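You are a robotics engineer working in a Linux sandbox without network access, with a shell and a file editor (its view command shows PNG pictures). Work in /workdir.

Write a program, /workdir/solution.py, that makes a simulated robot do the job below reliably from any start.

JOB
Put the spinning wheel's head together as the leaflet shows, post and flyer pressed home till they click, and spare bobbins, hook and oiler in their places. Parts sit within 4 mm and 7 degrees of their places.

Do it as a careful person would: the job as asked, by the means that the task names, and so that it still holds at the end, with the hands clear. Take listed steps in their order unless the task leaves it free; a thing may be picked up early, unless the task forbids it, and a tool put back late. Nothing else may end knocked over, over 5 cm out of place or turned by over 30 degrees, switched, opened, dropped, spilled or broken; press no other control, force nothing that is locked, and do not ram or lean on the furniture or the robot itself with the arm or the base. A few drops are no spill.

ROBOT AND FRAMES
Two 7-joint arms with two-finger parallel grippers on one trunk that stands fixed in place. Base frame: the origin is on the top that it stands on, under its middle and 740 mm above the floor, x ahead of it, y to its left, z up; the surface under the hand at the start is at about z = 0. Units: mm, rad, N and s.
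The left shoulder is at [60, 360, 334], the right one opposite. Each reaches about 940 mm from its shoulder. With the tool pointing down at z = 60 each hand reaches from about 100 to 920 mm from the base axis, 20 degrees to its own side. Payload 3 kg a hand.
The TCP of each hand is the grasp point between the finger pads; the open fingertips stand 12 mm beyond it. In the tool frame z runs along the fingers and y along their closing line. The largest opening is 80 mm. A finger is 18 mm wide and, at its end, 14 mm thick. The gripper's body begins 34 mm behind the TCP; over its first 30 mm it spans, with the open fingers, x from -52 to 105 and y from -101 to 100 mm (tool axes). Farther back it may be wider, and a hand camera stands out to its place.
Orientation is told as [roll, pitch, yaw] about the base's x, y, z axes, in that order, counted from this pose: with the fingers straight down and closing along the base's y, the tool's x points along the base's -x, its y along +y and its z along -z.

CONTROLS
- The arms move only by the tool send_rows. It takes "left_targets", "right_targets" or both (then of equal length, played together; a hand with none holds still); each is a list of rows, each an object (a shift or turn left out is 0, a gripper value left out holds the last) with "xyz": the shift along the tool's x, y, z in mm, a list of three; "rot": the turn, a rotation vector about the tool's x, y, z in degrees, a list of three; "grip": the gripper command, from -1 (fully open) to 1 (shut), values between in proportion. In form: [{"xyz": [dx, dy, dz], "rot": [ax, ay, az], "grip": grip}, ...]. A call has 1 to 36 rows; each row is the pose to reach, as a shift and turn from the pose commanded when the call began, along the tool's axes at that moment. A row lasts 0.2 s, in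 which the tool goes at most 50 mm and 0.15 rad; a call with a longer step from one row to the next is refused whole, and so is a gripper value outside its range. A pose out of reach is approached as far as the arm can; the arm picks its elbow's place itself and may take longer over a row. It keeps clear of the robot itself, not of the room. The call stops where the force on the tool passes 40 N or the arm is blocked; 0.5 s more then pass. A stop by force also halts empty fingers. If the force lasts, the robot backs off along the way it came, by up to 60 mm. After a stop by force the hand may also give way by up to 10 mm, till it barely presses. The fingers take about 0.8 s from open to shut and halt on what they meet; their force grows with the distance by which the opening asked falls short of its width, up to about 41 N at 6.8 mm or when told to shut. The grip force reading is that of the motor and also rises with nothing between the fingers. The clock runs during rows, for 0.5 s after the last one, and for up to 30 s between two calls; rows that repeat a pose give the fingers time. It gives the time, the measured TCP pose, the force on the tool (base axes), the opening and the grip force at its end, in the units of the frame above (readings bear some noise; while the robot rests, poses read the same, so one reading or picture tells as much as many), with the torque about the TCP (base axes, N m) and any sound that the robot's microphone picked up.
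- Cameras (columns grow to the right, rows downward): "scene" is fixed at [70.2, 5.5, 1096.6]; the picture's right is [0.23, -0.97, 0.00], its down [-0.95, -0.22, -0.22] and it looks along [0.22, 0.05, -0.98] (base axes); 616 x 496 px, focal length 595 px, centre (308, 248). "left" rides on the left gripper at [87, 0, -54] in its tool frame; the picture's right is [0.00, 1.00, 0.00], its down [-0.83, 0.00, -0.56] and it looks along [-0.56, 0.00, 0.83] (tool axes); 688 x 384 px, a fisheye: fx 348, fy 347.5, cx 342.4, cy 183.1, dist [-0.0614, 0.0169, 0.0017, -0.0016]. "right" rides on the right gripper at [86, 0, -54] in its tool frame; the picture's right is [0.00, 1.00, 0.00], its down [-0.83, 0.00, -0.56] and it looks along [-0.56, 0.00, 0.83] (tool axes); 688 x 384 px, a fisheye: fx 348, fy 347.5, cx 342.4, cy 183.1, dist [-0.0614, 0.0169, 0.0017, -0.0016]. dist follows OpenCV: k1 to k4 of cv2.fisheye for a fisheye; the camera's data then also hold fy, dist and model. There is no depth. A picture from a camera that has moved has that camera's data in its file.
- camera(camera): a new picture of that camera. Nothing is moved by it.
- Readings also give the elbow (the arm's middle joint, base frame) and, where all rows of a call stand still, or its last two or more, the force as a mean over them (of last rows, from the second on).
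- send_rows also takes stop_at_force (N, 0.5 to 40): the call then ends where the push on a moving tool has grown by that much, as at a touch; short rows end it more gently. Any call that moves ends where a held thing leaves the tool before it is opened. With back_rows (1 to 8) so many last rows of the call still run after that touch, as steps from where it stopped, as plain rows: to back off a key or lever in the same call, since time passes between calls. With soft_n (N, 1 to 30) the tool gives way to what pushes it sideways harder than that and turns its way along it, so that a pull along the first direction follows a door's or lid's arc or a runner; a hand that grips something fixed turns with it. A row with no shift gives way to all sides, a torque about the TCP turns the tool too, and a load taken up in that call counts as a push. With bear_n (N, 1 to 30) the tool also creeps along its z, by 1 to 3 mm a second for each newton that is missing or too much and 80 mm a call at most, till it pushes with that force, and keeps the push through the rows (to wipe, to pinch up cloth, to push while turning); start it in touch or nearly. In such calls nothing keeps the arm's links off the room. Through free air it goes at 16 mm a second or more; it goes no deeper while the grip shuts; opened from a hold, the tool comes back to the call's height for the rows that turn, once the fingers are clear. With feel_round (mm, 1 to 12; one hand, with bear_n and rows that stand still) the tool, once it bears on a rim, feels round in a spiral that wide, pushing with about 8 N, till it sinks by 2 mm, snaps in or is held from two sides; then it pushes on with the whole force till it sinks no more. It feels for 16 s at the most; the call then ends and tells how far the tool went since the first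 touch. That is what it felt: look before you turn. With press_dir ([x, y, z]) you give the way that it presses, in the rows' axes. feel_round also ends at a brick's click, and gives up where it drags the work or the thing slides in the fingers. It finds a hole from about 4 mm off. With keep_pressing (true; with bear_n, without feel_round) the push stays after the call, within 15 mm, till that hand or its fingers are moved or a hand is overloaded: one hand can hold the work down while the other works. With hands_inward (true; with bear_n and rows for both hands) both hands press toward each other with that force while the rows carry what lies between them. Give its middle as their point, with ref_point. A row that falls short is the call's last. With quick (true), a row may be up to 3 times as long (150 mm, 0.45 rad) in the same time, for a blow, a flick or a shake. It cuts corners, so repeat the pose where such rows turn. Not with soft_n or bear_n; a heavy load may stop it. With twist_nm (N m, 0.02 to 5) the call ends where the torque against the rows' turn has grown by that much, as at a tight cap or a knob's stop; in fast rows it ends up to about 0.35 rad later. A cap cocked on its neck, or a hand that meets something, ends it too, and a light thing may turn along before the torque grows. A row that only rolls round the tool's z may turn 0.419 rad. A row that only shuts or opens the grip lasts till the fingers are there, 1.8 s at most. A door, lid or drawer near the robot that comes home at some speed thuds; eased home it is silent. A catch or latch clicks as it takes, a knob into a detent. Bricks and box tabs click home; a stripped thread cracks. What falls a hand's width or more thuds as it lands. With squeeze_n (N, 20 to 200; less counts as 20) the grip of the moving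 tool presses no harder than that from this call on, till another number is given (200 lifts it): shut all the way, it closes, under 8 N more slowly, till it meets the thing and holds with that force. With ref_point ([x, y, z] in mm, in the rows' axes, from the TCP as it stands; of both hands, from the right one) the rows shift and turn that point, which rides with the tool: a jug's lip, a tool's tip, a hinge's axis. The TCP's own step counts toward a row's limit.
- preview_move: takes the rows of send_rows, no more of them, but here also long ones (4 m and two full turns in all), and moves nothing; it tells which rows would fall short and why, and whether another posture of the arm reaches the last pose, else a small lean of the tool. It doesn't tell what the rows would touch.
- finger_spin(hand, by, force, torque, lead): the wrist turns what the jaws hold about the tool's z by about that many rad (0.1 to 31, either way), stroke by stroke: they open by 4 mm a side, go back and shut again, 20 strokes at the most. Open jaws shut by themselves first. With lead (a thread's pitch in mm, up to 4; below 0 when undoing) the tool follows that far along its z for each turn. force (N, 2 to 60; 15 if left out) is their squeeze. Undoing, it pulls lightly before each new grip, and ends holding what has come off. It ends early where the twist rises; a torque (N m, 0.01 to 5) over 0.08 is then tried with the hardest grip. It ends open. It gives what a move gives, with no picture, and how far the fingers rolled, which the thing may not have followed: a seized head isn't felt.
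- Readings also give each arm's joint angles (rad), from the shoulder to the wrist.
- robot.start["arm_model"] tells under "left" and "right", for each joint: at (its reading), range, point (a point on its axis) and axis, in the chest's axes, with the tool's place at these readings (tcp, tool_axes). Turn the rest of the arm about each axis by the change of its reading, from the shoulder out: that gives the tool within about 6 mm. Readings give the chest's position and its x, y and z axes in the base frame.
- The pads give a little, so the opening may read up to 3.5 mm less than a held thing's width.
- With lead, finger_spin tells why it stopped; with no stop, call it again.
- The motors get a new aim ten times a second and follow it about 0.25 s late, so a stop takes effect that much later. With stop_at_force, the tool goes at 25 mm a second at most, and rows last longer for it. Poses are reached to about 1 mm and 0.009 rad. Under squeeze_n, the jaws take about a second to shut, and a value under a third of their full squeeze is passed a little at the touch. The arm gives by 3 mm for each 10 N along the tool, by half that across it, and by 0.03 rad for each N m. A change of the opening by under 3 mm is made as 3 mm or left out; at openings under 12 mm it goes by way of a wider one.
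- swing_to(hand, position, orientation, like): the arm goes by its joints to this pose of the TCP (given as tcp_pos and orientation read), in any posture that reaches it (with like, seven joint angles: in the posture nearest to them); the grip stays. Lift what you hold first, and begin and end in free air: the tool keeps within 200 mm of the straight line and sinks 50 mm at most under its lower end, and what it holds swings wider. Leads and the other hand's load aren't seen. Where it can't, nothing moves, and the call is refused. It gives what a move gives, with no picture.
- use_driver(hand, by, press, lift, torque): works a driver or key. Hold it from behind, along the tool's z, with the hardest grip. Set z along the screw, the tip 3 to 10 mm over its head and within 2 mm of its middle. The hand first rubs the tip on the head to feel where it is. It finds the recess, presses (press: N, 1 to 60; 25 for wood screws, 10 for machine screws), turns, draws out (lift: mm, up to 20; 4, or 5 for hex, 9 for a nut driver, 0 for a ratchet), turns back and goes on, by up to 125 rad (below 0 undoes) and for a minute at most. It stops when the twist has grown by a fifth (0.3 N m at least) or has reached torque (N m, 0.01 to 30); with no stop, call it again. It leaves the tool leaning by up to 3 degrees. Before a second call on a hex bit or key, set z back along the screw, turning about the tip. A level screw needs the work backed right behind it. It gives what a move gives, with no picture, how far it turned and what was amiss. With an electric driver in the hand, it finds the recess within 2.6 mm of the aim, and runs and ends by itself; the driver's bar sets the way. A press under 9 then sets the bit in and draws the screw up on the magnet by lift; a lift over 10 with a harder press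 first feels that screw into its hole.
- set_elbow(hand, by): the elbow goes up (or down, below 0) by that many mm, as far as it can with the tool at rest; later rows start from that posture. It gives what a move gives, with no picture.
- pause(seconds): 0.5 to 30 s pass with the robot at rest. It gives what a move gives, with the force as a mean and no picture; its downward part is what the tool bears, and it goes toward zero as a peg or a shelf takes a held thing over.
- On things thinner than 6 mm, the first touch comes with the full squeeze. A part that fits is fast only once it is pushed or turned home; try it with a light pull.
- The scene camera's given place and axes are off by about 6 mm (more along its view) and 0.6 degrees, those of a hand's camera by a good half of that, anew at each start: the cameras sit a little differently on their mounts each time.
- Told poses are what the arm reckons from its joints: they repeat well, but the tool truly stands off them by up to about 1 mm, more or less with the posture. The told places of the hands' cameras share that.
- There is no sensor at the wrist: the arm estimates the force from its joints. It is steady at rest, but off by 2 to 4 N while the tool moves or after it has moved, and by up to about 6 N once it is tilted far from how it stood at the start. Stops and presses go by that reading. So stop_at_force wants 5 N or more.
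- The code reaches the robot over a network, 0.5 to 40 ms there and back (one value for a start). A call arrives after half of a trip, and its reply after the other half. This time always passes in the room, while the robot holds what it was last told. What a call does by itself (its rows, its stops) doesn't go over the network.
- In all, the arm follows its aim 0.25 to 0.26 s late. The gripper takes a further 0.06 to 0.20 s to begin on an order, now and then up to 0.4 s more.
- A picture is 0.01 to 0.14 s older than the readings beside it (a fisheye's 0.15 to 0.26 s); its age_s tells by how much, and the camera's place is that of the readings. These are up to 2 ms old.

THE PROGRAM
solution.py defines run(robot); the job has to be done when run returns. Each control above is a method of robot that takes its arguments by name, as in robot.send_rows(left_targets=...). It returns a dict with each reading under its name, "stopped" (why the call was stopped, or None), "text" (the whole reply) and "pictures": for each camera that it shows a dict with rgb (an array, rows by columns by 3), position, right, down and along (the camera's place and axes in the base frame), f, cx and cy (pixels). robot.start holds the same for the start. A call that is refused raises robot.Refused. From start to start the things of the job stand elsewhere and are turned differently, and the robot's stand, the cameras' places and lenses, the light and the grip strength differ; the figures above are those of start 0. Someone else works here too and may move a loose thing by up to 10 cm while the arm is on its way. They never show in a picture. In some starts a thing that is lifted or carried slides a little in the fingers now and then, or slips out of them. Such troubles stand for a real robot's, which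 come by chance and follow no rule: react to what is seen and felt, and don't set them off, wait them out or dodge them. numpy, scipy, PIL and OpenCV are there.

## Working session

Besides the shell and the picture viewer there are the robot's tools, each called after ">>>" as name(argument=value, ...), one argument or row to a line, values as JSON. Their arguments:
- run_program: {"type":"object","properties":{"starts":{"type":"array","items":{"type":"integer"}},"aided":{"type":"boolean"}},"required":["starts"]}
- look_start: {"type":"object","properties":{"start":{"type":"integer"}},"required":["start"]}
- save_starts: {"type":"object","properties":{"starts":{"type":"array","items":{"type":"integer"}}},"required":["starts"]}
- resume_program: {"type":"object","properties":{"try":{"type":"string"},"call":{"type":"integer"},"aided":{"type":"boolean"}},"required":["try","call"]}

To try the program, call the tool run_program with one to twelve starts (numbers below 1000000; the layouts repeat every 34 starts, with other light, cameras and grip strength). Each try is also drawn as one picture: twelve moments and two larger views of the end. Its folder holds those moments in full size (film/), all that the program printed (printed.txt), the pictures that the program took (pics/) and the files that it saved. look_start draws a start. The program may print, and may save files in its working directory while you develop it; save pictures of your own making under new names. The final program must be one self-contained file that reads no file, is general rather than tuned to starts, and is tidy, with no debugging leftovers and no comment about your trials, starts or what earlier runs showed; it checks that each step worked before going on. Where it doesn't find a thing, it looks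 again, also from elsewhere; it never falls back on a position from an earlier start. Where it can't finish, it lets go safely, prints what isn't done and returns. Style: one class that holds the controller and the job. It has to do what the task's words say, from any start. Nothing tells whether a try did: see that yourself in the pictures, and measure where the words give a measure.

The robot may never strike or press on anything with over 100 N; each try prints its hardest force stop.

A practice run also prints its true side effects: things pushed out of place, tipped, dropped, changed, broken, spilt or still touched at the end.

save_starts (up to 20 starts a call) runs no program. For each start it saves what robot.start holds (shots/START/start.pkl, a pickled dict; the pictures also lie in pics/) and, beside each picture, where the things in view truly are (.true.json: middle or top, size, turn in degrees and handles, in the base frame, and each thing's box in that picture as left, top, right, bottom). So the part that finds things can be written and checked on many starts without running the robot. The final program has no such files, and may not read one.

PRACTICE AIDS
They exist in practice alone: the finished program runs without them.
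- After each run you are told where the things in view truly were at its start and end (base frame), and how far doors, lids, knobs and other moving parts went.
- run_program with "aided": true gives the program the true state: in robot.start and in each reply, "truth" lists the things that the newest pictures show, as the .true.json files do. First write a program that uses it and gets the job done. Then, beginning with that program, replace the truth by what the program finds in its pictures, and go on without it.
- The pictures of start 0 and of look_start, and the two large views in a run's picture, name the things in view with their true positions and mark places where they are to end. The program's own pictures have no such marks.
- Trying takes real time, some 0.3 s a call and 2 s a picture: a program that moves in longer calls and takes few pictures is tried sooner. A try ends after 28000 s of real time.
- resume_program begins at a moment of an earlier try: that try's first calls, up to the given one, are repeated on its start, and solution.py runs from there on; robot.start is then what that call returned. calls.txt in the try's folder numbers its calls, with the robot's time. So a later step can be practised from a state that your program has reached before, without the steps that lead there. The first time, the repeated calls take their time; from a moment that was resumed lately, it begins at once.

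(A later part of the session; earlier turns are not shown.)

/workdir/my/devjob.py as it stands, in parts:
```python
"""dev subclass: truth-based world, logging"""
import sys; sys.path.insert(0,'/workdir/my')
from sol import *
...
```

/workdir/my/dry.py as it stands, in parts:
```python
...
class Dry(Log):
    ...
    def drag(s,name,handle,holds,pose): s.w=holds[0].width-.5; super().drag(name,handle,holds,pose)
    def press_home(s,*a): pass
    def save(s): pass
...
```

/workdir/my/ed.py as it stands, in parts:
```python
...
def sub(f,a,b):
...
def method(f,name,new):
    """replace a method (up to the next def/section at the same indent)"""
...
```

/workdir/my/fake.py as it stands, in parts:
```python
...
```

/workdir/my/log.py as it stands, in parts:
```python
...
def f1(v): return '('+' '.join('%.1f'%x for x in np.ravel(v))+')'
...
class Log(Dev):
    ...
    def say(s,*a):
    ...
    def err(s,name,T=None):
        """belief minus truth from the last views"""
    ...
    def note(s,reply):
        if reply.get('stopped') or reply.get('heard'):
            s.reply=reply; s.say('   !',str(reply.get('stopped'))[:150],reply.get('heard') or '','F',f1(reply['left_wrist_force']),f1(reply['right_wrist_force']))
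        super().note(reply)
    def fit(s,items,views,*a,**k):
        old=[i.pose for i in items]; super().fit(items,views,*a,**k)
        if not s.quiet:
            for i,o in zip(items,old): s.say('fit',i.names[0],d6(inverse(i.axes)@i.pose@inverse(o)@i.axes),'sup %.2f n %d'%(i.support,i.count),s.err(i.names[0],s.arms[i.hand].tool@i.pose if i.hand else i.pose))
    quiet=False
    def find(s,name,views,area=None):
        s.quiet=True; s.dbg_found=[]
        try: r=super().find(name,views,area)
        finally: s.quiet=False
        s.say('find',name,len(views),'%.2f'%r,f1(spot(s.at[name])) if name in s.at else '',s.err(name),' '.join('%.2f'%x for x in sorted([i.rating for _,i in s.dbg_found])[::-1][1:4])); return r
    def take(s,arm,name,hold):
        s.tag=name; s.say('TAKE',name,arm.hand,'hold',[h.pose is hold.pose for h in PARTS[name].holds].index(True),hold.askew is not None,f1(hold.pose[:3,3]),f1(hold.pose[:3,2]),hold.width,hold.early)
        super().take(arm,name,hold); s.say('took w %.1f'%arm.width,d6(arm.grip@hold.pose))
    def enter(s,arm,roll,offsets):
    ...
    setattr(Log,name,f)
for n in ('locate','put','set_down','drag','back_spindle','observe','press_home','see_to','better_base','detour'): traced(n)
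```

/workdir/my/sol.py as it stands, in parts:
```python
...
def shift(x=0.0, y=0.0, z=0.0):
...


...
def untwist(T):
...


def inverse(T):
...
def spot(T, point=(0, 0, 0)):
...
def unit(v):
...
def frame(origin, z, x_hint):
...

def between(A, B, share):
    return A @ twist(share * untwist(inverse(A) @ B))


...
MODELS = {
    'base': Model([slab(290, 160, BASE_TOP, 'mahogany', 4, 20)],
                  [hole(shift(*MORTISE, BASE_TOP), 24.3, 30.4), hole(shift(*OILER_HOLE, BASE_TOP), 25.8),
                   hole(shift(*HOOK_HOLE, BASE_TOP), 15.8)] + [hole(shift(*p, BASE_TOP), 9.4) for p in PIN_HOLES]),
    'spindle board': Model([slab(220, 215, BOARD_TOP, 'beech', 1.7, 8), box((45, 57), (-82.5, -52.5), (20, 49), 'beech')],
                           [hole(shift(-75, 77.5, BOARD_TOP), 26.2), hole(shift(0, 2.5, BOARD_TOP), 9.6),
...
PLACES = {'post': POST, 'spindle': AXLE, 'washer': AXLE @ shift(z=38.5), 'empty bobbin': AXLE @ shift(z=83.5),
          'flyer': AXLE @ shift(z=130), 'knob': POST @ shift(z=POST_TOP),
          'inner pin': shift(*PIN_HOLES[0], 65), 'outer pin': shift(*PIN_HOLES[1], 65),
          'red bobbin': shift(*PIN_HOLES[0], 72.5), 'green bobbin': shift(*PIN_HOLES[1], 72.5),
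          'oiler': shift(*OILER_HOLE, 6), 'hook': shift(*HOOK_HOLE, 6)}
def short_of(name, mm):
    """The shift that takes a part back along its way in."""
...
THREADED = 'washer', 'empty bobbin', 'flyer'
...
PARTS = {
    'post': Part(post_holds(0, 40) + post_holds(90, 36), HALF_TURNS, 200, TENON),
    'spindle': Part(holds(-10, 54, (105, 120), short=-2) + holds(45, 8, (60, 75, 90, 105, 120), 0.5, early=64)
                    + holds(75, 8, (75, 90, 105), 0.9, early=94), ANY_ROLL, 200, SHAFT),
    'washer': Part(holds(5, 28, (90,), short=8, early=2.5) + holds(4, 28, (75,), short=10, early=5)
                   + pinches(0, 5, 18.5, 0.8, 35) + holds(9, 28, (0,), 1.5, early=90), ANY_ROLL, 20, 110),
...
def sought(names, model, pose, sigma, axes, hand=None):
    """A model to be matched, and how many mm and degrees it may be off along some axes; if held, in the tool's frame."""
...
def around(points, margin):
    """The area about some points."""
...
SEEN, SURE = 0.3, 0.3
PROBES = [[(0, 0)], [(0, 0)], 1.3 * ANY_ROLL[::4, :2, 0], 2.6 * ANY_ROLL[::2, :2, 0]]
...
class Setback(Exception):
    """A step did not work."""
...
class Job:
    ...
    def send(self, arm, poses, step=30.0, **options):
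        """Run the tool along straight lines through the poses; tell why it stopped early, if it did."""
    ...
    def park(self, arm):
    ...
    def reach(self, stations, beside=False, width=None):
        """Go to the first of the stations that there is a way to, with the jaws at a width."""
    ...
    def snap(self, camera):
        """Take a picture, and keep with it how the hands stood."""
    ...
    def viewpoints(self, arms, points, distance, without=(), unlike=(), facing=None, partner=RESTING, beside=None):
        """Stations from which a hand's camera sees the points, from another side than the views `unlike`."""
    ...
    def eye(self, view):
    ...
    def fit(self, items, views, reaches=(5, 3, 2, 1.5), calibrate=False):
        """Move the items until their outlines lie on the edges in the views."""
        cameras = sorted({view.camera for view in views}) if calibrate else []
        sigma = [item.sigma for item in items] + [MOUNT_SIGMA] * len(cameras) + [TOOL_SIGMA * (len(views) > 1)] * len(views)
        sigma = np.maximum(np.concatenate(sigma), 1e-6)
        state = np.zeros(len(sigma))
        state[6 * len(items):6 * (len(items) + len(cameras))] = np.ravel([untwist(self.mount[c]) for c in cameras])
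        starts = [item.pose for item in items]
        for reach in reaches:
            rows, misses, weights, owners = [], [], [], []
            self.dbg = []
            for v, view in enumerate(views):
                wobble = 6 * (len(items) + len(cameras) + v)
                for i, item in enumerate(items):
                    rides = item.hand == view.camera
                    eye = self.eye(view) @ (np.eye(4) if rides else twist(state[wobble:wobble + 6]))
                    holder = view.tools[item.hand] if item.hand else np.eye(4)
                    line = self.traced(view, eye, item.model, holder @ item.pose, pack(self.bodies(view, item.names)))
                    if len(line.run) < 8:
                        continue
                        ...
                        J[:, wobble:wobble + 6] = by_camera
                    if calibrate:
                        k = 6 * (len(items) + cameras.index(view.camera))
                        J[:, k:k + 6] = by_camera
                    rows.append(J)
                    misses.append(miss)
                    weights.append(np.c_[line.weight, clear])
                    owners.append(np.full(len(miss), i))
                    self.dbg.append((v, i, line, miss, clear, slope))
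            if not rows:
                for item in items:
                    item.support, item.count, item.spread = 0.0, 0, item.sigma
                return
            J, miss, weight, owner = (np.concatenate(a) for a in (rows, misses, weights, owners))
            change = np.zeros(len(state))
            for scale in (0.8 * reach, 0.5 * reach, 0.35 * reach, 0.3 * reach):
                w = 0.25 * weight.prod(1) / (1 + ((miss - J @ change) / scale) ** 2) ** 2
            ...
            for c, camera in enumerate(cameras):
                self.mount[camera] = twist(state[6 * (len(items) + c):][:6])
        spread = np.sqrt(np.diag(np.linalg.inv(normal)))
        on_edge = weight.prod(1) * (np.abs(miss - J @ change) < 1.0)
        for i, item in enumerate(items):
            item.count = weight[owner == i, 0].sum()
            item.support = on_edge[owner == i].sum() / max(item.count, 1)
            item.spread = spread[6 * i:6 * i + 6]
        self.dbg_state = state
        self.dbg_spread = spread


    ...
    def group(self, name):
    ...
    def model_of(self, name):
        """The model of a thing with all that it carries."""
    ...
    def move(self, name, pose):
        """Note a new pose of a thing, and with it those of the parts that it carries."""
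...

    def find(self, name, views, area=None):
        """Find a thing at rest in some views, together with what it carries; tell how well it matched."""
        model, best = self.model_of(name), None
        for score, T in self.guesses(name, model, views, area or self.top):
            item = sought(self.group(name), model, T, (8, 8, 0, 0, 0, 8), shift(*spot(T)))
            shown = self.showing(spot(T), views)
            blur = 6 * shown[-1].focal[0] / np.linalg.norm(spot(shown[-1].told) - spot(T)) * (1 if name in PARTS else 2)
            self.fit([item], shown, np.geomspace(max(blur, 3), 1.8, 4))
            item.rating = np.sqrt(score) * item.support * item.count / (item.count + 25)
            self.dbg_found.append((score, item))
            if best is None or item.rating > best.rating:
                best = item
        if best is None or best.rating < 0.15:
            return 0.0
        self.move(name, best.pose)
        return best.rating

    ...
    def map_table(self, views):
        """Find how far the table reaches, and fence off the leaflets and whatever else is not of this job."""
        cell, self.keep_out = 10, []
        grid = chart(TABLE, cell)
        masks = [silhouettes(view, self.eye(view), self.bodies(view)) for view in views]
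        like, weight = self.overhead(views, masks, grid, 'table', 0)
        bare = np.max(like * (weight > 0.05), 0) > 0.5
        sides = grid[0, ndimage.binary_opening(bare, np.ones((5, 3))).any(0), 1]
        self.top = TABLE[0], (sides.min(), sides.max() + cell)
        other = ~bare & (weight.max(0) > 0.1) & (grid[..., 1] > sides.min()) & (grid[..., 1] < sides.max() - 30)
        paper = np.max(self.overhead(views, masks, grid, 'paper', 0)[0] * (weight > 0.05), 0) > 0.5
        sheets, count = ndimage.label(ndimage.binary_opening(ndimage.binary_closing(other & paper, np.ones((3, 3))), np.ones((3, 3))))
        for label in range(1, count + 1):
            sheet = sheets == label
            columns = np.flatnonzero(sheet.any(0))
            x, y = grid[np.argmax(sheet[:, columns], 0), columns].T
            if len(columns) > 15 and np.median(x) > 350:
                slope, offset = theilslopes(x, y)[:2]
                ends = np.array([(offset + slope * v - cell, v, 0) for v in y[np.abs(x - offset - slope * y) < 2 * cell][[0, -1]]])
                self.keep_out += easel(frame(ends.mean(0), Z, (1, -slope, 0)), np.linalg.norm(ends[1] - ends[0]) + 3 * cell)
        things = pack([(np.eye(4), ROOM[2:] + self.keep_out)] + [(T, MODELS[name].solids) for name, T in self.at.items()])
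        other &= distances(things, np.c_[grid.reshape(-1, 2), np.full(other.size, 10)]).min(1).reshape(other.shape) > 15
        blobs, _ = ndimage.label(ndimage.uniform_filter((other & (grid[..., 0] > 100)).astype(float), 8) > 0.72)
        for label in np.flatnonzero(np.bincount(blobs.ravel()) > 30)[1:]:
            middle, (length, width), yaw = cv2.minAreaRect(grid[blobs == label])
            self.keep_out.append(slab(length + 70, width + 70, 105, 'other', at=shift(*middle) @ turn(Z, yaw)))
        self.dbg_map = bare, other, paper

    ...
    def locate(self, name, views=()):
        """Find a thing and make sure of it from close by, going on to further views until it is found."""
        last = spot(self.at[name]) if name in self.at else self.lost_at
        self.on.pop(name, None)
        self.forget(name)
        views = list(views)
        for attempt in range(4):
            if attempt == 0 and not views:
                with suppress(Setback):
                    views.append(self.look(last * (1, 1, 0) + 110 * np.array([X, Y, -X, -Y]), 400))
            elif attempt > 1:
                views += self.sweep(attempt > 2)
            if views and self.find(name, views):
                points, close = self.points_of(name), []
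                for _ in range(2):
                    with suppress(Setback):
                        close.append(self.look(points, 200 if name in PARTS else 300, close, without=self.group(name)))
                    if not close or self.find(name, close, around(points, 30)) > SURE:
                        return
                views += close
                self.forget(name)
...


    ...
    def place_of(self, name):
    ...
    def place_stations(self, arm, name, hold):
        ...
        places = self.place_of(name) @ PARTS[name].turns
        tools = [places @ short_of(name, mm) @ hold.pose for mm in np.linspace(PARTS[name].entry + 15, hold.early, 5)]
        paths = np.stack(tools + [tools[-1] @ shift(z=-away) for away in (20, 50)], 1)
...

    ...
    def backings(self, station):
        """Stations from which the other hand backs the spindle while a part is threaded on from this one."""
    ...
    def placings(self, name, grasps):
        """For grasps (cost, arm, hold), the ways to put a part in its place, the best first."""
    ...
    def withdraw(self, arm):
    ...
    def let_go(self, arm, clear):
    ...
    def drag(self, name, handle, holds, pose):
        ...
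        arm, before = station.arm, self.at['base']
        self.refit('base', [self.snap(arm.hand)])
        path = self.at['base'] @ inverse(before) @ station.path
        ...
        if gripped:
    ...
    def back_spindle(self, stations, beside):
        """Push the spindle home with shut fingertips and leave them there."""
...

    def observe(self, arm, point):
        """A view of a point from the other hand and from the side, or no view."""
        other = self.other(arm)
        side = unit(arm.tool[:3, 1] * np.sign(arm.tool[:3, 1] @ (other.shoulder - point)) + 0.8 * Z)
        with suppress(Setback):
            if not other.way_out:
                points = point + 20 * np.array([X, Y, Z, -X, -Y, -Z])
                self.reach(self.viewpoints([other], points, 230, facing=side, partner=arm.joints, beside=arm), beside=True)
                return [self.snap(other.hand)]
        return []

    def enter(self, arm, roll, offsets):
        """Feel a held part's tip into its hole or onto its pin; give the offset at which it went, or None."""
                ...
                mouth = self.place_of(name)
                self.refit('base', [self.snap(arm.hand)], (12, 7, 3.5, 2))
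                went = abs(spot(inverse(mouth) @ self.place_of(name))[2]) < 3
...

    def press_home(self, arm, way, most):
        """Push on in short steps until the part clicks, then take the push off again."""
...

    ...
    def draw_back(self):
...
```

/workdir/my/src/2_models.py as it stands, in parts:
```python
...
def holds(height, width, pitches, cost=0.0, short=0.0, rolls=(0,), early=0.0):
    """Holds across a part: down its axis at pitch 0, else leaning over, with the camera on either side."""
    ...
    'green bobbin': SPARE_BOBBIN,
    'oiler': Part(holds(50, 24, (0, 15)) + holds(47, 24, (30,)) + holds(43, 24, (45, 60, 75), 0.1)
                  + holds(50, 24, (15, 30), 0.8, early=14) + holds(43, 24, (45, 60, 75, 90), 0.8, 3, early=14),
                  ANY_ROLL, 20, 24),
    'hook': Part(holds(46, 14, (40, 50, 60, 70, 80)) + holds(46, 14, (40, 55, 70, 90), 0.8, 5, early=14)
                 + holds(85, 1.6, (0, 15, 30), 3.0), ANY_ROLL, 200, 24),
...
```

```bash
cd /workdir; sed -n '1,400p' runs/021_start34/printed.txt | cut -c1-130 | sed -n '14,150p'
```

```text
   79 #32 v13  fit bobbin board (-0.1 -0.6 -0.0 -0.0 0.0 0.0) sup 0.75 n 3466 err(-0.1 0.4 -0.0) tilt 0 dyaw -0.0
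   79 #32 v13  fit red bobbin (-0.4 -0.4 0.0 -0.0 -0.0 -0.0) sup 0.72 n 1802 err(0.8 0.8 -0.5) tilt 0
   79 #32 v13  fit green bobbin (-0.2 -0.6 0.0 -0.0 -0.0 0.0) sup 0.67 n 1778 err(0.9 1.5 -0.5) tilt 0
   79 #32 v13  LOCATE post
   79 #32 v13   find post 14 0.55 (251.3 536.3 18.0) err(-0.4 -0.4 0.0) tilt 90 0.31 0.30 0.27
   95 #36 v14   find post 1 0.32 (357.4 533.5 20.0) err(1.0 3.4 2.0) tilt 90 0.23 0.22 0.07
   95 #36 v14  LOCATE knob
   95 #36 v14   find knob 14 0.34 (105.5 210.9 18.0) err(-1.5 -0.1 -0.0) tilt 0 0.23 0.21 0.20
  111 #42 v15   find knob 1 0.45 (107.1 211.2 18.0) err(0.1 0.2 0.0) tilt 0 0.19 0.16 0.14
  111 #42 v15  LOCATE oiler
  111 #42 v15   find oiler 14 0.35 (427.7 174.2 0.0) err(-1.3 0.2 0.0) tilt 0 0.20 0.18 0.10
  120 #45 v16   find oiler 1 0.49 (430.8 174.4 0.0) err(1.8 0.4 0.0) tilt 0 0.12 0.09 0.08
  120 #45 v16  SEE_TO post
  120 #45 v16   TAKE post left hold 72 (0.0 5.8 63.6) (-0.0 -1.0 -0.3) 36 0.0
  128 #49 v17   fit post (0.1 -0.5 -0.0 0.0 -0.1 -0.5) sup 0.16 n 190 err(1.1 3.4 1.9) tilt 90
  128 #49 v17   LOCATE post
  132 #51 v18    find post 1 0.34 (356.0 528.4 18.0) err(-0.3 -1.1 -0.0) tilt 90 0.28 0.23 0.16
  138 #53 v19    find post 1 0.43 (249.9 532.0 18.0) err(-1.6 -2.4 -0.0) tilt 90 0.23 0.07 0.06
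Setback with the post: the post had moved.
  138 #53 v19   TAKE post left hold 6 (0.0 0.0 110.0) (0.7 0.0 -0.7) 40 0.0
  143 #56 v20   fit post (2.0 -0.1 -0.1 0.0 0.3 -0.0) sup 0.85 n 112 err(0.4 -2.4 -0.4) tilt 90
  148 #60 v20   took w 39.9 (-0.4 0.0 0.1 0.0 0.0 0.0)
  148 #60 v20   PUT left
  162 #66 v21    fit base (2.4 -0.3 -0.0 0.0 -0.0 -1.1) sup 0.73 n 257 err(1.5 0.4 -0.0) tilt 0 dyaw -0.8
  162 #66 v21    fit post (0.5 0.6 0.5 0.0 -0.6 0.4) sup 0.97 n 163 err(-2.4 -1.6 -0.2) tilt 0
  164 #68 v21       ! stopped in row 5 (left hand): the force on the tool changed by as much as was asked; the commanded pose now 
  165 #69 v21    enter 1 False F (-0.8 1.0 -1.2)
  166 #70 v21    OBSERVE left (339.1 63.6 30.0)
  174 #75 v23    fit base (-2.3 0.5 0.1 -0.0 0.0 1.1) sup 0.76 n 729 err(-0.8 0.9 0.1) tilt 0 dyaw 0.3
  174 #75 v23    fit post (0.0 0.1 0.3 0.6 1.0 -0.2) sup 0.59 n 657 err(-1.0 -0.4 -0.4) tilt 0
  177 #77 v23    enter 1 True F (0.6 -0.5 -0.7)
  179 #78 v23       ! stopped in row 6 (left hand): the force on the tool changed by as much as was asked; the commanded pose now 
  179 #78 v23    PRESS_HOME left (0.0 -0.0 -1.0)
  183 #83 v23        ! None snap F (-5.0 0.5 22.3) (0.3 -0.9 -0.8)
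  184 #84 v23    let go post F (0.9 -0.1 -3.0) w 39.9 rel (-0.5 1.0 -0.8)
  186 #87 v24   fit base (-0.0 -0.7 -0.2 -0.1 0.1 -0.4) sup 0.80 n 431 err(-1.8 -0.8 -0.2) tilt 0 dyaw -0.1
  186 #87 v24   fit post (0.1 -0.0 -0.5 0.0 0.3 0.0) sup 0.94 n 114 err(-2.0 -0.9 -0.2) tilt 0
  186 #87 v24   in_place post True
  186 #87 v24  SEE_TO spindle
  186 #87 v24   TAKE spindle right hold 16 (0.0 0.0 75.0) (-1.0 0.0 -0.0) 8 94
  196 #92 v25   fit spindle board (0.1 1.2 1.2 0.2 -0.1 -0.1) sup 0.74 n 1868 err(-0.7 1.9 1.2) tilt 0 dyaw 0.1
  196 #92 v25   fit spindle (-0.2 -0.1 0.1 -0.1 -0.0 0.5) sup 0.69 n 573 err(0.2 1.5 1.2) tilt 90
  200 #96 v25   took w 7.0 (0.4 0.0 -0.1 0.0 0.0 0.0)
  200 #96 v25   PUT right
  205 #100 v26    fit base (1.9 2.5 -0.0 -0.0 0.0 0.4) sup 0.78 n 361 err(0.0 1.7 -0.2) tilt 0 dyaw 0.3
  205 #100 v26    fit spindle (-0.1 0.3 0.5 -0.0 0.3 0.1) sup 0.81 n 316 err(1.6 1.3 0.5) tilt 90
  208 #103 v27    fit base (1.0 -0.5 0.5 0.1 -0.0 0.2) sup 0.70 n 194 err(1.0 1.2 0.3) tilt 0 dyaw 0.4
  208 #103 v27    enter 1 True F (-1.5 -1.6 -2.3)
  211 #104 v27    let go spindle F (-0.1 -1.5 -2.6) w 7.0 rel (1.3 0.2 -92.4)
  213 #107 v28   fit base (-0.3 0.3 0.1 0.1 -0.0 -0.0) sup 0.58 n 1062 err(0.7 1.4 0.4) tilt 0 dyaw 0.4
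  213 #107 v28   fit spindle (-0.5 -0.2 1.3 -0.2 0.5 0.0) sup 0.54 n 389 err(1.4 1.9 2.5) tilt 89
  213 #107 v28   in_place spindle True
  213 #107 v28   BACK_SPINDLE
  225 #113 v28  SEE_TO washer
  225 #113 v28   TAKE washer left hold 2 (9.7 0.0 6.6) (-1.0 0.0 -0.3) 28 5
  242 #122 v29   fit bobbin board (-1.2 -1.1 0.2 -0.0 -0.1 -0.4) sup 0.58 n 1699 err(-1.3 -0.7 0.2) tilt 0 dyaw -0.5
  242 #122 v29   fit washer (-0.5 0.0 -0.1 -0.0 -0.0 -0.4) sup 0.77 n 172 err(-1.2 0.3 -0.0) tilt 90
  248 #126 v29   took w 27.0 (0.4 0.0 0.2 0.0 0.0 0.0)
  248 #126 v29   PUT left
  253 #128 v29    BACK_SPINDLE
  265 #135 v30    fit base (-1.2 -1.2 0.1 -0.1 0.0 -0.0) sup 0.80 n 579 err(-0.5 0.3 0.6) tilt 0 dyaw 0.4
  265 #135 v30    fit washer (-0.6 0.7 -0.7 -0.2 0.1 -0.1) sup 0.74 n 283 err(-0.3 0.3 1.1) tilt 89
  268 #138 v31    fit base (-0.0 0.1 -0.0 -0.0 -0.0 -0.2) sup 0.81 n 540 err(-0.5 0.4 0.6) tilt 0 dyaw 0.2
  268 #138 v31    enter 1 True F (0.5 0.0 -0.8)
  275 #140 v31    let go washer F (-1.6 -0.8 -3.2) w 27.0 rel (-0.2 -0.1 3.9)
  277 #143 v32   fit base (-0.2 -0.4 -0.0 -0.0 -0.0 0.4) sup 0.61 n 1353 err(-0.7 0.0 0.5) tilt 0 dyaw 0.6
  277 #143 v32   fit washer (0.4 0.2 0.6 0.2 0.3 0.0) sup 0.76 n 197 err(-2.0 0.0 2.1) tilt 90
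  277 #143 v32   in_place washer True
  277 #143 v32  SEE_TO empty bobbin
  277 #143 v32   TAKE empty bobbin left hold 0 (0.0 0.0 0.0) (-1.0 0.0 -0.0) 20.6 0.0
  298 #149 v33   fit bobbin board (0.4 -0.3 0.4 -0.1 0.0 0.2) sup 0.61 n 2862 err(-0.9 -0.9 0.6) tilt 0 dyaw -0.2
  298 #149 v33   fit empty bobbin (0.1 0.1 0.2 -0.3 -0.0 -0.2) sup 0.61 n 899 err(-0.6 -0.4 0.4) tilt 90
  304 #153 v33   took w 18.8 (-0.5 0.0 0.4 0.0 0.0 0.0)
  304 #153 v33   PUT left
Setback with the empty bobbin: there is no clear way there.
  304 #153 v33   PUT left
  320 #156 v33    BACK_SPINDLE
  333 #163 v34    fit base (0.2 0.5 -0.0 0.0 -0.0 -0.3) sup 0.82 n 257 err(-0.5 0.5 0.5) tilt 0 dyaw 0.3
  333 #163 v34    fit empty bobbin (-0.2 0.7 -0.3 -0.0 0.9 -0.2) sup 0.63 n 618 err(-0.3 1.1 0.6) tilt 90
  336 #166 v35    fit base (-0.1 -0.1 -0.0 0.0 -0.0 0.0) sup 0.80 n 296 err(-0.6 0.4 0.5) tilt 0 dyaw 0.3
  336 #166 v35    enter 1 True F (0.2 -0.4 -2.4)
  343 #168 v35    let go empty bobbin F (-0.7 1.0 -2.5) w 18.8 rel (0.3 0.9 -0.2)
  345 #171 v36   fit base (-0.6 -1.6 0.1 -0.0 -0.1 0.8) sup 0.45 n 1474 err(-1.2 -1.1 0.5) tilt 0 dyaw 1.1
  345 #171 v36   fit empty bobbin (1.7 -0.6 -0.4 0.3 0.8 0.0) sup 0.72 n 818 err(-1.7 0.0 1.8) tilt 89
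  345 #171 v36   in_place empty bobbin True
  345 #171 v36  SEE_TO flyer
  345 #171 v36   TAKE flyer left hold 14 (3.9 -0.7 32.3) (-1.0 0.2 0.2) 16 0.0
  364 #179 v37   fit bobbin board (-1.0 0.7 0.4 0.1 0.0 0.0) sup 0.56 n 2489 err(-1.8 -0.3 1.0) tilt 0 dyaw -0.2
  364 #179 v37   fit flyer (0.1 0.3 -0.1 0.1 -0.4 0.2) sup 0.54 n 541 err(-1.3 0.1 0.8) tilt 90
  369 #183 v37   took w 14.8 (-0.2 -0.0 0.7 0.0 0.0 0.0)
  369 #183 v37   PUT left
  377 #185 v37    BACK_SPINDLE
  387 #191 v38    fit base (0.0 1.5 -0.0 0.0 -0.0 -0.8) sup 0.82 n 313 err(-0.2 0.3 0.5) tilt 0 dyaw 0.3
  387 #191 v38    fit flyer (-0.4 0.5 -0.1 -0.1 -0.4 -0.1) sup 0.57 n 201 err(0.1 0.4 -0.1) tilt 91
  390 #194 v39    fit base (-0.3 0.4 -0.1 0.0 -0.0 0.0) sup 0.81 n 372 err(-0.5 0.7 0.4) tilt 0 dyaw 0.4
  390 #194 v39    enter 1 True F (-0.6 -1.6 -2.1)
  391 #195 v39    PRESS_HOME left (1.0 0.2 0.0)
  396 #200 v39        ! None snap F (-14.1 -3.5 -2.2) (12.4 1.6 -2.0)
  398 #202 v39    let go flyer F (0.8 0.4 -3.0) w 14.8 rel (-0.0 0.6 -1.1)
  400 #205 v40   fit base (-0.1 -0.6 -0.2 0.1 -0.1 0.0) sup 0.43 n 1018 err(-0.6 0.1 0.2) tilt 0 dyaw 0.4
  400 #205 v40   fit flyer (0.1 0.3 0.4 -0.2 -0.8 0.0) sup 0.36 n 529 err(-1.6 0.1 2.7) tilt 91
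  400 #205 v40   in_place flyer True
  400 #205 v40  SEE_TO knob
  400 #205 v40   TAKE knob right hold 4 (0.0 0.0 17.0) (0.5 0.0 -0.9) 22 0.0
  419 #212 v41   fit knob (-0.8 1.8 0.0 0.1 -0.0 -0.0) sup 0.57 n 349 err(-0.7 2.0 0.0) tilt 0
  424 #216 v41   took w 21.1 (-1.3 0.0 -0.1 0.0 0.0 0.0)
  424 #216 v41   PUT right
  430 #220 v42    fit base (1.8 -0.9 -0.4 -0.0 0.0 0.3) sup 0.49 n 1699 err(1.2 -0.8 -0.2) tilt 0 dyaw 0.7
  430 #220 v42    fit knob (0.7 0.3 -0.7 -0.0 0.8 0.0) sup 0.40 n 486 err(-1.2 0.2 0.6) tilt 1
  433 #222 v42    enter 1 True F (-2.0 -0.7 0.2)
  435 #223 v42       ! stopped in row 5 (right hand): the force on the tool changed by as much as was asked; the commanded pose no
  436 #224 v42    let go knob F (-0.5 -0.9 -2.4) w 21.1 rel (0.5 -0.2 -0.4)
  438 #227 v43   fit base (-0.1 0.6 0.2 -0.0 0.0 -0.1) sup 0.53 n 1601 err(1.1 -0.2 0.0) tilt 0 dyaw 0.6
  438 #227 v43   fit knob (-0.0 0.3 0.6 -0.3 -0.1 -0.0) sup 0.58 n 299 err(0.1 0.0 0.8) tilt 0
  438 #227 v43   in_place knob True
  438 #227 v43  SEE_TO inner pin
  438 #227 v43   TAKE inner pin right hold 2 (0.0 0.0 48.0) (0.3 0.0 -1.0) 8 0.0
  446 #230 v44   fit spindle board (0.3 -0.8 -0.5 -0.1 0.0 0.2) sup 0.84 n 1766 err(-0.4 1.1 0.7) tilt 0 dyaw 0.3
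  446 #230 v44   fit inner pin (-0.0 0.0 -0.1 0.2 -0.0 0.0) sup 0.81 n 305 err(-0.0 1.2 0.6) tilt 0
  451 #234 v44   took w 7.3 (-0.3 0.0 0.4 0.0 0.0 0.0)
  451 #234 v44   PUT right
  456 #238 v45    fit base (-0.7 -1.3 -0.5 0.1 0.1 -0.1) sup 0.46 n 2223 err(0.5 -1.5 -0.4) tilt 0 dyaw 0.5
  456 #238 v45    fit inner pin (-0.9 0.3 0.5 -0.3 0.1 0.1) sup 0.89 n 482 err(-0.3 -0.6 -0.1) tilt 0
  460 #240 v45    enter 1 True F (0.3 0.2 -1.7)
  462 #242 v45    let go inner pin F (-0.1 0.4 -1.5) w 7.3 rel (1.0 -0.7 -3.4)
  464 #245 v46   fit base (-3.1 0.6 -1.7 0.1 -0.0 -0.8) sup 0.54 n 2463 err(-2.6 -0.9 -2.1) tilt 0 dyaw -0.3
  464 #245 v46   fit inner pin (-0.0 -0.2 0.4 0.1 -0.1 0.0) sup 0.83 n 294 err(-3.7 -0.1 2.2) tilt 0
  464 #245 v46   in_place inner pin True
  464 #245 v46  SEE_TO outer pin
  464 #245 v46   TAKE outer pin left hold 3 (0.0 0.0 48.0) (-0.5 0.0 -0.9) 8 0.0
  472 #248 v47   fit spindle board (-1.4 -1.6 -0.4 -0.1 0.1 0.0) sup 0.78 n 1184 err(-1.7 -0.5 0.2) tilt 0 dyaw 0.4
  472 #248 v47   fit outer pin (0.8 0.0 -0.0 -0.5 -0.1 0.0) sup 0.50 n 286 err(-0.4 -0.2 0.2) tilt 0
  478 #252 v47   took w 7.3 (0.7 0.0 -0.2 0.0 0.0 0.0)
  478 #252 v47   PUT left
  490 #259 v48    fit base (2.5 1.2 -0.1 -0.1 -0.1 1.0) sup 0.46 n 1923 err(-0.2 0.3 -2.1) tilt 0 dyaw 0.7
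  490 #259 v48    fit outer pin (-0.7 0.5 -0.2 0.1 -0.2 0.0) sup 0.71 n 373 err(-0.9 -0.2 0.4) tilt 0
  493 #261 v48    enter 1 True F (0.2 -0.4 -0.6)
```

```bash
cd /workdir/my; export OMP_NUM_THREADS=1 OPENBLAS_NUM_THREADS=1
python3 - <<'P'
from ed import *
# debug marks
sub('6_see.py',"            self.dbg = []\n","            self.dbg = []  #DBG\n")
sub('6_see.py',"self.dbg.append((v, i, line, miss, clear, slope))","self.dbg.append((v, i, line, miss, clear, slope))  #DBG")
sub('6_see.py',"        self.dbg_state = state\n        self.dbg_spread = spread\n","")
sub('6_tfind.py',"self.dbg_found.append((score, item))","self.dbg_found.append((score, item))  #DBG")
sub('6_tfind.py',"self.dbg_map = bare, other, paper","self.dbg_map = bare, other, paper  #DBG")
sub('1_geom.py','''def between(A, B, share):''','''def levelled(T):
    """The nearest pose that stands flat on the table."""
    return frame(spot(T) * (1, 1, 0), Z, T[:3, 0])


def between(A, B, share):''')
sub('7_handle.py',"PARTS[name].entry + 15","PARTS[name].entry + 28")
method('8_do.py','refit','''
    def refit(self, name, views):
        """Match the base or a board anew, with all that it carries; it counts as shifted only if that matches better."""
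        pose, model = levelled(self.at[name]), self.model_of(name)
        still, shifted = (sought(self.group(name), model, pose, (far, far, 0.2, 0.05, 0.05, far / 2.5), pose) for far in (0.6, 5))
        self.fit([still], views, (3.5, 2, 1.5))
        self.fit([shifted], views, (16, 10, 6, 3.5, 2, 1.5))
        item = shifted if shifted.support > 1.12 * still.support + 0.04 and shifted.count > 60 else still
        if item.count > 60 and item.support < SEEN:
            return False
        self.move(name, item.pose)
        return True

    def refit_grip(self, arm, views):
        """Match a held part anew; only a view from the side tells well how it has turned between the fingers."""
        slide, lean = (3, 4) if len(views) > 1 else (1.2, 0.3 if arm.load == 'spindle' else 1.2)
        item = sought([arm.load], MODELS[arm.load], arm.grip, (slide, 0.3, slide, 0.4, lean, 0.4), np.eye(4), arm.hand)
        self.fit([item], views, (12, 8, 5, 3, 2, 1.5))
        if item.support > SEEN:
            arm.grip = item.pose
''')
method('8_do.py','observe','''
    def observe(self, arm, point):
        """Bring the other hand to where it sees a point from the side; tell whether it got there."""
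        other = self.other(arm)
        side = unit(arm.tool[:3, 1] * np.sign(arm.tool[:3, 1] @ (other.shoulder - point)) + 0.8 * Z)
        points = point + 20 * np.array([X, Y, Z, -X, -Y, -Z])
        for distance in (230, 370):
            with suppress(Setback):
                return bool(self.reach(self.viewpoints([other], points, distance, facing=side, partner=arm.joints, beside=arm), True))
        return False
''')
sub('8_do.py',"self.refit('base', [self.snap(arm.hand)], (12, 7, 3.5, 2))","self.refit('base', [self.snap(arm.hand)])")
method('8_do.py','press_home','''
    def press_home(self, arm, way, most, backer=None):
        """Push on in short steps until the part clicks; a hand that backs it pushes back."""
        for _ in range(12):
            if self.clicked or -arm.force @ way > most or self.send(arm, [shift(*1.5 * way) @ arm.aim]):
                break
            if backer and not self.clicked and -arm.force @ way > 4:
                self.send(backer, [shift(*-way) @ backer.aim])
        if not self.clicked:
            raise Setback(f'the {arm.load} did not click')

    def ease_off(self, arm, way):
        """Take the push off a part."""
        for _ in range(3):
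            if -arm.force @ way > 4:
                self.send(arm, [shift(*0.3 * (arm.force @ way) * way) @ arm.aim])
''')
method('8_do.py','put','''
    def line_up(self, arm):
        """Bring a held part before its place, with the other hand behind the spindle if it is to go on that."""
        name = arm.load
        station = self.reach(station for _, station in self.placings(name, [(0, arm, arm.hold)]))
        if name in THREADED:
            try:
                self.back_spindle(self.backings(station), True)
            except Setback:
                if name == 'flyer':
                    self.park(arm)
                    self.back_spindle(self.backings(station), True)
                    self.reach([station], beside=True)
        return station

    def find_way_in(self, arm, station):
        """Aim by sight, then by feel, until the tip of a held part is in; give the pose in which the part will be home."""
        name, other, watchers = arm.load, self.other(arm), [arm]
        for attempt, offsets in enumerate(PROBES):
            if attempt == 1 and (other.way_out or self.observe(arm, spot(self.place_of(name)))):
                watchers.append(other)
            views = [self.snap(watcher.hand) for watcher in watchers]
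            if not self.refit('base', views):
                self.draw_back()
                self.locate('base')
                raise Setback('the base had moved')
            self.refit_grip(arm, views)
            arm.aim, arm.way_out = arm.tool, [station.path[0]]
            goal = self.enter(arm, PARTS[name].turns[station.index], offsets)
            if goal is not None:
                return goal
        raise Setback(f'the {name} did not find its way in')

    def put(self, arm):
        """Bring the part in a hand to its place and let it go there."""
        name, hold, other = arm.load, arm.hold, self.other(arm)
        station = self.line_up(arm)
        self.clicked = False
        goal = self.find_way_in(arm, station)
        way, on_axle = -short_of(name, 1)[2, 3] * goal[:3, 2], name in ('spindle', *THREADED)
        end = goal @ short_of(name, hold.early) @ inverse(arm.grip)
        self.send(arm, [end if hold.early or on_axle else shift(*2 * way) @ end], step=4, stop_at_force=9)
        if name == 'post':
            self.press_home(arm, way, 34)
        elif name == 'flyer':
            self.press_home(arm, way, 28, other)
            self.send(arm, [shift(*1.5 * way) @ end])
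        elif (spot(end) - spot(arm.tool)) @ way > 4:
            raise Setback(f'the {name} stuck on its way in')
        self.withdraw(other)
        if not on_axle:
            self.ease_off(arm, way)
        self.let_go(arm, 8)
        self.withdraw(arm)
        for part in THREADED[:THREADED.index(name)] if name in THREADED else ():
            if spot(inverse(PLACES[part]) @ self.on[part][1])[2] > hold.early:
                self.on[part] = 'base', PLACES[part] @ short_of(part, hold.early)
        self.on[name] = 'base', PLACES[name] @ short_of(name, hold.early * on_axle)
        self.move('base', self.at['base'])
''')
sub('6_tfind.py','''                    if not close or self.find(name, close, around(points, 30)) > SURE:
                        return
''','''                    if not close or self.find(name, close, around(points, 30), self.at[name]) > SURE:
                        return
''')
sub('6_tfind.py','''    def find(self, name, views, area=None):
        """Find a thing at rest in some views, together with what it carries; tell how well it matched."""
        model, best = self.model_of(name), None
        for score, T in self.guesses(name, model, views, area or self.top):
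''','''    def find(self, name, views, area=None, expected=None):
        """Find a thing at rest in some views, together with what it carries; tell how well it matched."""
        model, best = self.model_of(name), None
        guesses = self.guesses(name, model, views, area or self.top)
        if guesses and expected is not None:
            guesses.append((1.3 * guesses[0][0], expected))
        for score, T in guesses:
''')
P
cat > build.sh <<'P'
#!/bin/bash
cd /workdir/my; python3 - <<'Q'
import glob
s='\n\n'.join(open(f).read().rstrip('\n')+'\n' for f in sorted(glob.glob('src/*.py')))
open('sol.py','w').write(s)
open('final.py','w').write(''.join(l for l in s.splitlines(True) if '#DBG' not in l))
Q
P
python3 - <<'P'
s=open('/workdir/my/log.py').read()
s=s.replace("def find(s,name,views,area=None):","def find(s,name,views,*a):").replace("super().find(name,views,area)","super().find(name,views,*a)")
s=s.replace("""    def find(s,name""","""    def refit(s,name,views):
        s.quiet=True; s.its=[]; o=s.at[name]
        try: r=super().refit(name,views)
        finally: s.quiet=False
        s.say('refit',name,r,*['%s sup %.2f n %d%s'%(f1((untwist(i.pose@inverse(o)@shift(*spot(o)))-np.r_[spot(o),0,0,0])[[0,1,5]]*(1,1,57.3)),i.support,i.count,'*'*(i.pose is s.at[name])) for i in s.its],s.err(name)); return r
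    def find(s,name""")
s=s.replace("        if not s.quiet:","        s.its+=items\n        if not s.quiet:").replace("    quiet=False\n","    quiet=False; its=[]\n")
s=s.replace("'better_base','detour')","'better_base','detour','make_way')")
open('/workdir/my/log.py','w').write(s)
P
./build.sh; python3 dry.py 0 v | tail -12; sed -i 's/    def press_home(s,\*a): pass/    def press_home(s,*a): pass/' dry.py
```

```text
  48 240 SEE_TO hook
  51 240 TAKE hook left hold 10 False (3.2 0.0 49.8) (-0.6 0.0 -0.8) 14 14
  51 244 refit spindle board True 
  51 248 took w 13.5 (-0.4 0.0 0.1 0.0 0.0 0.0)
  51 248 PUT left
  51 252 refit base True 
  51 254 enter 1 True F (0.0 0.0 0.0)
  51 255 let go hook F (0.0 0.0 0.0) w 13.5 rel (0.0 -0.0 14.0)
  51 258 refit base True 
  51 258 in_place hook True
The head is put together.
    0 {'rows': 131, 'swing': 90, 'snap': 40} cpu 51
```

```bash
cd /workdir/my; export OMP_NUM_THREADS=1 OPENBLAS_NUM_THREADS=1
python3 - <<'P'
from ed import *
sub('2_models.py',"""holds(50, 24, (0, 15)) + holds(47, 24, (30,)) + holds(43, 24, (45, 60, 75), 0.1)""","""holds(50, 24, (0, 15), early=4) + holds(47, 24, (30,), early=4) + holds(43, 24, (45, 60, 75), 0.1, early=4)""")
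sub('2_models.py',"holds(46, 14, (40, 50, 60, 70, 80))","holds(46, 14, (40, 50, 60, 70, 80), early=4)")
P
./build.sh; mkdir -p /tmp/dr; cp *.py /tmp/dr/; cd /tmp/dr; sed -i "s#/workdir/my'#/tmp/dr'#" devjob.py; nohup nice -n 19 python3 dry.py $(seq -s, 0 33) > /tmp/dry_all.txt 2>&1 &
```

```text
(no output)
```

>>> run_program(
  starts=[71,73,77,78,81,83,85,90,94,98,100,101],
  aided=true,
)

```text
start 71: the program ran to its end; ended at 665 s after 411 calls; force stops 0; side effects: sh spindle is still touched; picture: runs/022_start71/film.png
truly, at the start (base frame, mm): spinning head base middle [333.0, -14.0, 15.0], turned -94.0 degrees; whorl spindle middle [264.0, 294.0, 47.0], turned -12.0 degrees; leather washer middle [286.0, -216.0, 25.0], turned 170.0 degrees; empty bobbin middle [270.0, -312.0, 46.0], turned 170.0 degrees; tension knob middle [440.0, 166.0, 20.0], turned -15.0 degrees; blue threading hook middle [334.0, 370.0, 61.0], turned -90.0 degrees; yellow oiler middle [539.0, 392.0, 40.0], turned 45.0 degrees; steel bobbin pin middle [409.0, 220.0, 65.0], turned -90.0 degrees; red wool bobbin middle [326.0, -381.0, 63.0], turned -100.0 degrees; steel bobbin pin middle [409.0, 295.0, 65.0], turned -90.0 degrees; green wool bobbin middle [400.0, -394.0, 63.0], turned -100.0 degrees; bearing post middle [119.0, -12.0, 18.0], turned 92.0 degrees; wooden flyer middle [370.0, -280.0, 38.0], turned 77.0 degrees; spinning head leaflet middle [608.0, -53.0, 133.0], turned -98.0 degrees; bobbin board middle [336.0, -311.0, 18.0], turned -100.0 degrees; spindle parts board middle [331.0, 295.0, 25.0], turned -90.0 degrees
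truly, at the end (base frame, mm): spinning head base middle [328.0, -63.0, 15.0], turned -89.0 degrees; whorl spindle middle [124.0, -849.0, 388.0], turned -131.0 degrees; leather washer middle [281.0, -236.0, 25.0], turned -6.0 degrees; empty bobbin middle [274.0, -332.0, 46.0], turned 175.0 degrees; tension knob middle [440.0, 166.0, 20.0], turned -15.0 degrees; blue threading hook middle [334.0, 370.0, 61.0], turned -90.0 degrees; yellow oiler middle [539.0, 392.0, 40.0], turned 45.0 degrees; steel bobbin pin middle [409.0, 220.0, 65.0], turned -90.0 degrees; red wool bobbin middle [336.0, -396.0, 63.0], turned -96.0 degrees; steel bobbin pin middle [409.0, 295.0, 65.0], turned -90.0 degrees; green wool bobbin middle [410.0, -404.0, 63.0], turned -96.0 degrees; bearing post middle [287.0, -4.0, 82.0], turned 92.0 degrees; wooden flyer middle [371.0, -293.0, 38.0], turned -5.0 degrees; brass candle cup middle [279.0, -740.0, 28.0], turned -90.0 degrees; blue chime base middle [314.0, -900.0, 19.0], turned -90.0 degrees; red chime candle middle [359.0, -740.0, 51.0], turned -90.0 degrees
hand): the force on the tool changed by as much as was asked; the commanded pose now lies on the row's line, as far along as t  F (-0.1 2.2 -1.6) (1.5 1.9 -2.0)
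  577 #363 v62       ! stopped in row 6 (right hand): the force on the tool changed by as much as was asked; the commanded pose now lies on the row's line, as far along as t  F (-0.1 2.2 -1.6) (-0.3 0.6 -0.9)
  580 #366 v62       ! stopped in row 6 (right hand): the force on the tool changed by as much as was asked; the commanded pose now lies on the row's line, as far along as t  F (-0.1 2.2 -1.6) (0.4 -0.1 -2.1)
  584 #369 v62       ! stopped in row 8 (right hand): the force on the tool changed by as much as was asked; the commanded pose now lies on the row's line, as far along as t  F (-0.1 2.2 -1.6) (0.6 0.5 -2.0)
  584 #370 v63    refit base True (0.3 -0.1 -0.1) sup 0.27 n 230 (1.2 -3.4 0.3) sup 0.68 n 223* err(1.5 0.3 -0.0) tilt 0 dyaw 0.2
  588 #373 v63       ! stopped in row 6 (right hand): the force on the tool changed by as much as was asked; the commanded pose now lies on the row's line, as far along as t  F (-0.2 2.2 -1.5) (-0.1 0.3 -1.6)
  592 #376 v63       ! stopped in row 6 (right hand): the force on the tool changed by as much as was asked; the commanded pose now lies on the row's line, as far along as t  F (-0.1 2.2 -1.6) (-0.5 0.5 -0.6)
  595 #379 v63       ! stopped in row 7 (right hand): the force on the tool changed by as much as was asked; the commanded pose now lies on the row's line, as far along as t  F (-0.2 2.2 -1.6) (-1.1 0.4 -2.7)
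  596 #380 v63    enter 12 False F (-0.1 -0.9 -2.6)
Setback with the spindle: the spindle did not find its way in.
  597 #381 v63   DETOUR spindle
Setback with the spindle: there is nowhere to set the spindle down.
  597 #381 v63   PUT right
  605 #385 v64    refit base False (0.0 0.0 -0.0) sup 0.18 n 75 (-0.7 -3.3 -0.4) sup 0.78 n 52 err(1.5 3.3 -0.0) tilt 0 dyaw 0.2
  605 #385 v64    LOCATE base
  617 #391 v65     find base 1 0.00   0.09 0.05 0.04
  617 #391 v65     find base 1 0.00   0.09 0.05 0.04
  638 #401 v70     find base 6 0.00   0.09 0.08 0.04
  659 #410 v75     find base 11 0.00   0.07 0.07 0.04
Setback with the spindle: the base is not to be found.
Stopped: the spindle could not be put in its place.
  659 #410 v75  DETOUR spindle
Not done: spindle, washer, empty bobbin, flyer, knob, inner pin, outer pin, red bobbin, green bobbin, oiler, hook.
real 1470 cpu 147 {'swing_to': (122, 456), 'camera': (76, 134), 'send_rows': (213, 402)}

start 73: the program ran to its end; ended at 747 s after 566 calls; force stops 0; side effects: sh flyer is still touched; picture: runs/022_start73/film.png
truly, at the start (base frame, mm): spinning head base middle [281.0, -82.0, 15.0], turned 179.0 degrees; leather washer middle [272.0, -394.0, 25.0], turned 178.0 degrees; empty bobbin middle [270.0, -491.0, 46.0], turned 178.0 degrees; blue threading hook middle [271.0, 206.0, 61.0], turned -88.0 degrees; yellow oiler middle [482.0, 224.0, 40.0], turned 175.0 degrees; steel bobbin pin middle [351.0, 59.0, 65.0], turned -88.0 degrees; red wool bobbin middle [336.0, -551.0, 63.0], turned -92.0 degrees; steel bobbin pin middle [348.0, 134.0, 65.0], turned -88.0 degrees; green wool bobbin middle [411.0, -553.0, 63.0], turned -92.0 degrees; bearing post middle [358.0, -283.0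, 18.0], turned -16.0 degrees; wooden flyer middle [365.0, -445.0, 38.0], turned 85.0 degrees; spinning head leaflet middle [557.0, -133.0, 133.0], turned -91.0 degrees; bobbin board middle [336.0, -481.0, 18.0], turned -92.0 degrees; red chime candle middle [359.0, -710.0, 51.0], turned -90.0 degrees; spindle parts board middle [271.0, 131.0, 25.0], turned -88.0 degrees; red chime candle middle [359.0, -770.0, 51.0], turned -90.0 degrees
truly, at the end (base frame, mm): spinning head base middle [275.0, -81.0, 15.0], turned 179.0 degrees; whorl spindle middle [293.0, -42.0, 125.0], turned -91.0 degrees; empty bobbin middle [270.0, -41.0, 124.0], turned -91.0 degrees; tension knob middle [232.0, 294.0, 20.0], turned -43.0 degrees; blue threading hook middle [271.0, 206.0, 61.0], turned -88.0 degrees; yellow oiler middle [482.0, 224.0, 40.0], turned 175.0 degrees; steel bobbin pin middle [351.0, 59.0, 65.0], turned -88.0 degrees; red wool bobbin middle [337.0, -551.0, 63.0], turned -92.0 degrees; steel bobbin pin middle [348.0, 134.0, 65.0], turned -88.0 degrees; green wool bobbin middle [411.0, -554.0, 63.0], turned -92.0 degrees; bearing post middle [336.0, -43.0, 82.0], turned 179.0 degrees; wooden flyer middle [189.0, -864.0, 388.0], turned 13.0 degrees; brass candle cup middle [279.0, -830.0, 28.0], turned -90.0 degrees; brass candle cup middle [279.0, -890.0, 28.0], turned -90.0 degrees; brass candle cup middle [279.0, -770.0, 28.0], turned -90.0 degrees; red chime candle middle [359.0, -830.0, 51.0], turned -90.0 degrees
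0.8 -0.6)
  619 #419 v59    refit base True (0.8 -0.6 0.0) sup 0.65 n 1247* (0.9 -1.2 0.1) sup 0.73 n 1254 err(0.2 -0.6 -0.2) tilt 0 dyaw -0.3
  619 #419 v59    fit flyer (-0.2 -0.0 -0.1 -0.0 0.9 -0.0) sup 0.60 n 254 err(0.1 0.7 0.9) tilt 89
  622 #422 v59    enter 1 False F (-1.1 0.8 -0.7)
  622 #424 v61    refit base True (0.1 -0.4 0.1) sup 0.73 n 1251* (0.2 -0.6 0.1) sup 0.74 n 1254 err(0.4 -0.9 -0.3) tilt 0 dyaw -0.2
  622 #424 v61    fit flyer (-0.1 0.0 0.1 0.0 -0.3 -0.1) sup 0.61 n 253 err(0.2 0.8 1.0) tilt 89
  637 #442 v61    enter 6 False F (-1.0 0.7 -0.5)
  637 #444 v63    refit base True (-0.1 -0.2 0.0) sup 0.74 n 1252* (-0.1 -0.2 0.0) sup 0.73 n 1253 err(0.3 -1.1 -0.3) tilt 0 dyaw -0.2
  637 #444 v63    fit flyer (0.2 -0.0 -0.1 0.0 0.2 0.0) sup 0.63 n 254 err(0.0 0.7 1.0) tilt 89
  666 #480 v63    enter 12 False F (-1.1 0.9 -0.6)
Setback with the flyer: the flyer did not find its way in.
  668 #482 v63   DETOUR flyer
Setback with the flyer: there is nowhere to set the flyer down.
  668 #482 v63   PUT right
  674 #486 v63    BACK_SPINDLE
  684 #492 v64    refit base True (-1.3 1.4 -0.1) sup 0.76 n 321* (-1.5 2.0 0.1) sup 0.76 n 321 err(-1.1 0.3 -0.2) tilt 0 dyaw -0.3
  684 #492 v64    fit flyer (0.1 0.0 0.0 -0.0 -0.1 0.0) sup 0.61 n 255 err(0.1 1.8 1.2) tilt 89
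  687 #495 v64    enter 1 False F (-2.5 0.0 -0.2)
  687 #497 v66    refit base True (0.2 0.2 0.0) sup 0.38 n 1229 (1.0 -1.4 0.1) sup 0.75 n 1243* err(-0.0 -1.1 -0.3) tilt 0 dyaw -0.1
  687 #497 v66    fit flyer (0.0 0.0 -0.1 0.0 -0.1 0.1) sup 0.61 n 256 err(-0.5 1.6 1.3) tilt 89
  690 #500 v66    enter 1 False F (-2.4 0.1 -0.2)
  690 #502 v68    refit base True (0.0 0.0 -0.0) sup 0.74 n 1242* (0.0 0.0 -0.0) sup 0.74 n 1245 err(-0.0 -1.1 -0.3) tilt 0 dyaw -0.2
  690 #502 v68    fit flyer (-0.1 0.0 0.1 0.0 0.1 -0.0) sup 0.59 n 255 err(-0.5 1.6 1.1) tilt 89
  705 #520 v68    enter 6 False F (-2.5 0.1 -0.2)
  705 #522 v70    refit base True (-0.1 -0.0 0.0) sup 0.74 n 1242* (-0.1 -0.1 0.0) sup 0.74 n 1243 err(-0.1 -1.1 -0.3) tilt 0 dyaw -0.2
  705 #522 v70    fit flyer (-0.3 0.0 0.1 -0.0 0.0 -0.1) sup 0.60 n 256 err(-0.4 1.7 0.9) tilt 88
  733 #558 v70    enter 12 False F (-2.5 0.1 -0.4)
Setback with the flyer: the flyer did not find its way in.
Stopped: the flyer could not be put in its place.
  736 #560 v70  DETOUR flyer
Not done: flyer, knob, inner pin, outer pin, red bobbin, green bobbin, oiler, hook.
real 1508 cpu 121 {'swing_to': (131, 368), 'camera': (71, 119), 'send_rows': (364, 590)}

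start 77: the program ran to its end; ended at 368 s after 198 calls; force stops 0; side effects: none; picture: runs/022_start77/film.png
truly, at the start (base frame, mm): spinning head base middle [302.0, -226.0, 15.0], turned -2.0 degrees; whorl spindle middle [210.0, 121.0, 47.0], turned 24.0 degrees; leather washer middle [275.0, -394.0, 25.0], turned -178.0 degrees; empty bobbin middle [279.0, -492.0, 46.0], turned -178.0 degrees; tension knob middle [155.0, -86.0, 20.0], turned -18.0 degrees; blue threading hook middle [221.0, 224.0, 61.0], turned -54.0 degrees; yellow oiler middle [473.0, 87.0, 40.0], turned 156.0 degrees; steel bobbin pin middle [371.0, 148.0, 65.0], turned -54.0 degrees; red wool bobbin middle [349.0, -547.0, 63.0], turned -88.0 degrees; steel bobbin pin middle [326.0, 208.0, 65.0], turned -54.0 degrees; green wool bobbin middle [424.0, -544.0, 63.0], turned -88.0 degrees; bearing post middle [537.0, 142.0, 76.0], turned -64.0 degrees; wooden flyer middle [371.0, -439.0, 38.0], turned 89.0 degrees; spinning head leaflet middle [628.0, -123.0, 133.0], turned -90.0 degrees; red chime candle middle [359.0, -710.0, 51.0], turned -90.0 degrees; bobbin board middle [344.0, -477.0, 18.0], turned -88.0 degrees
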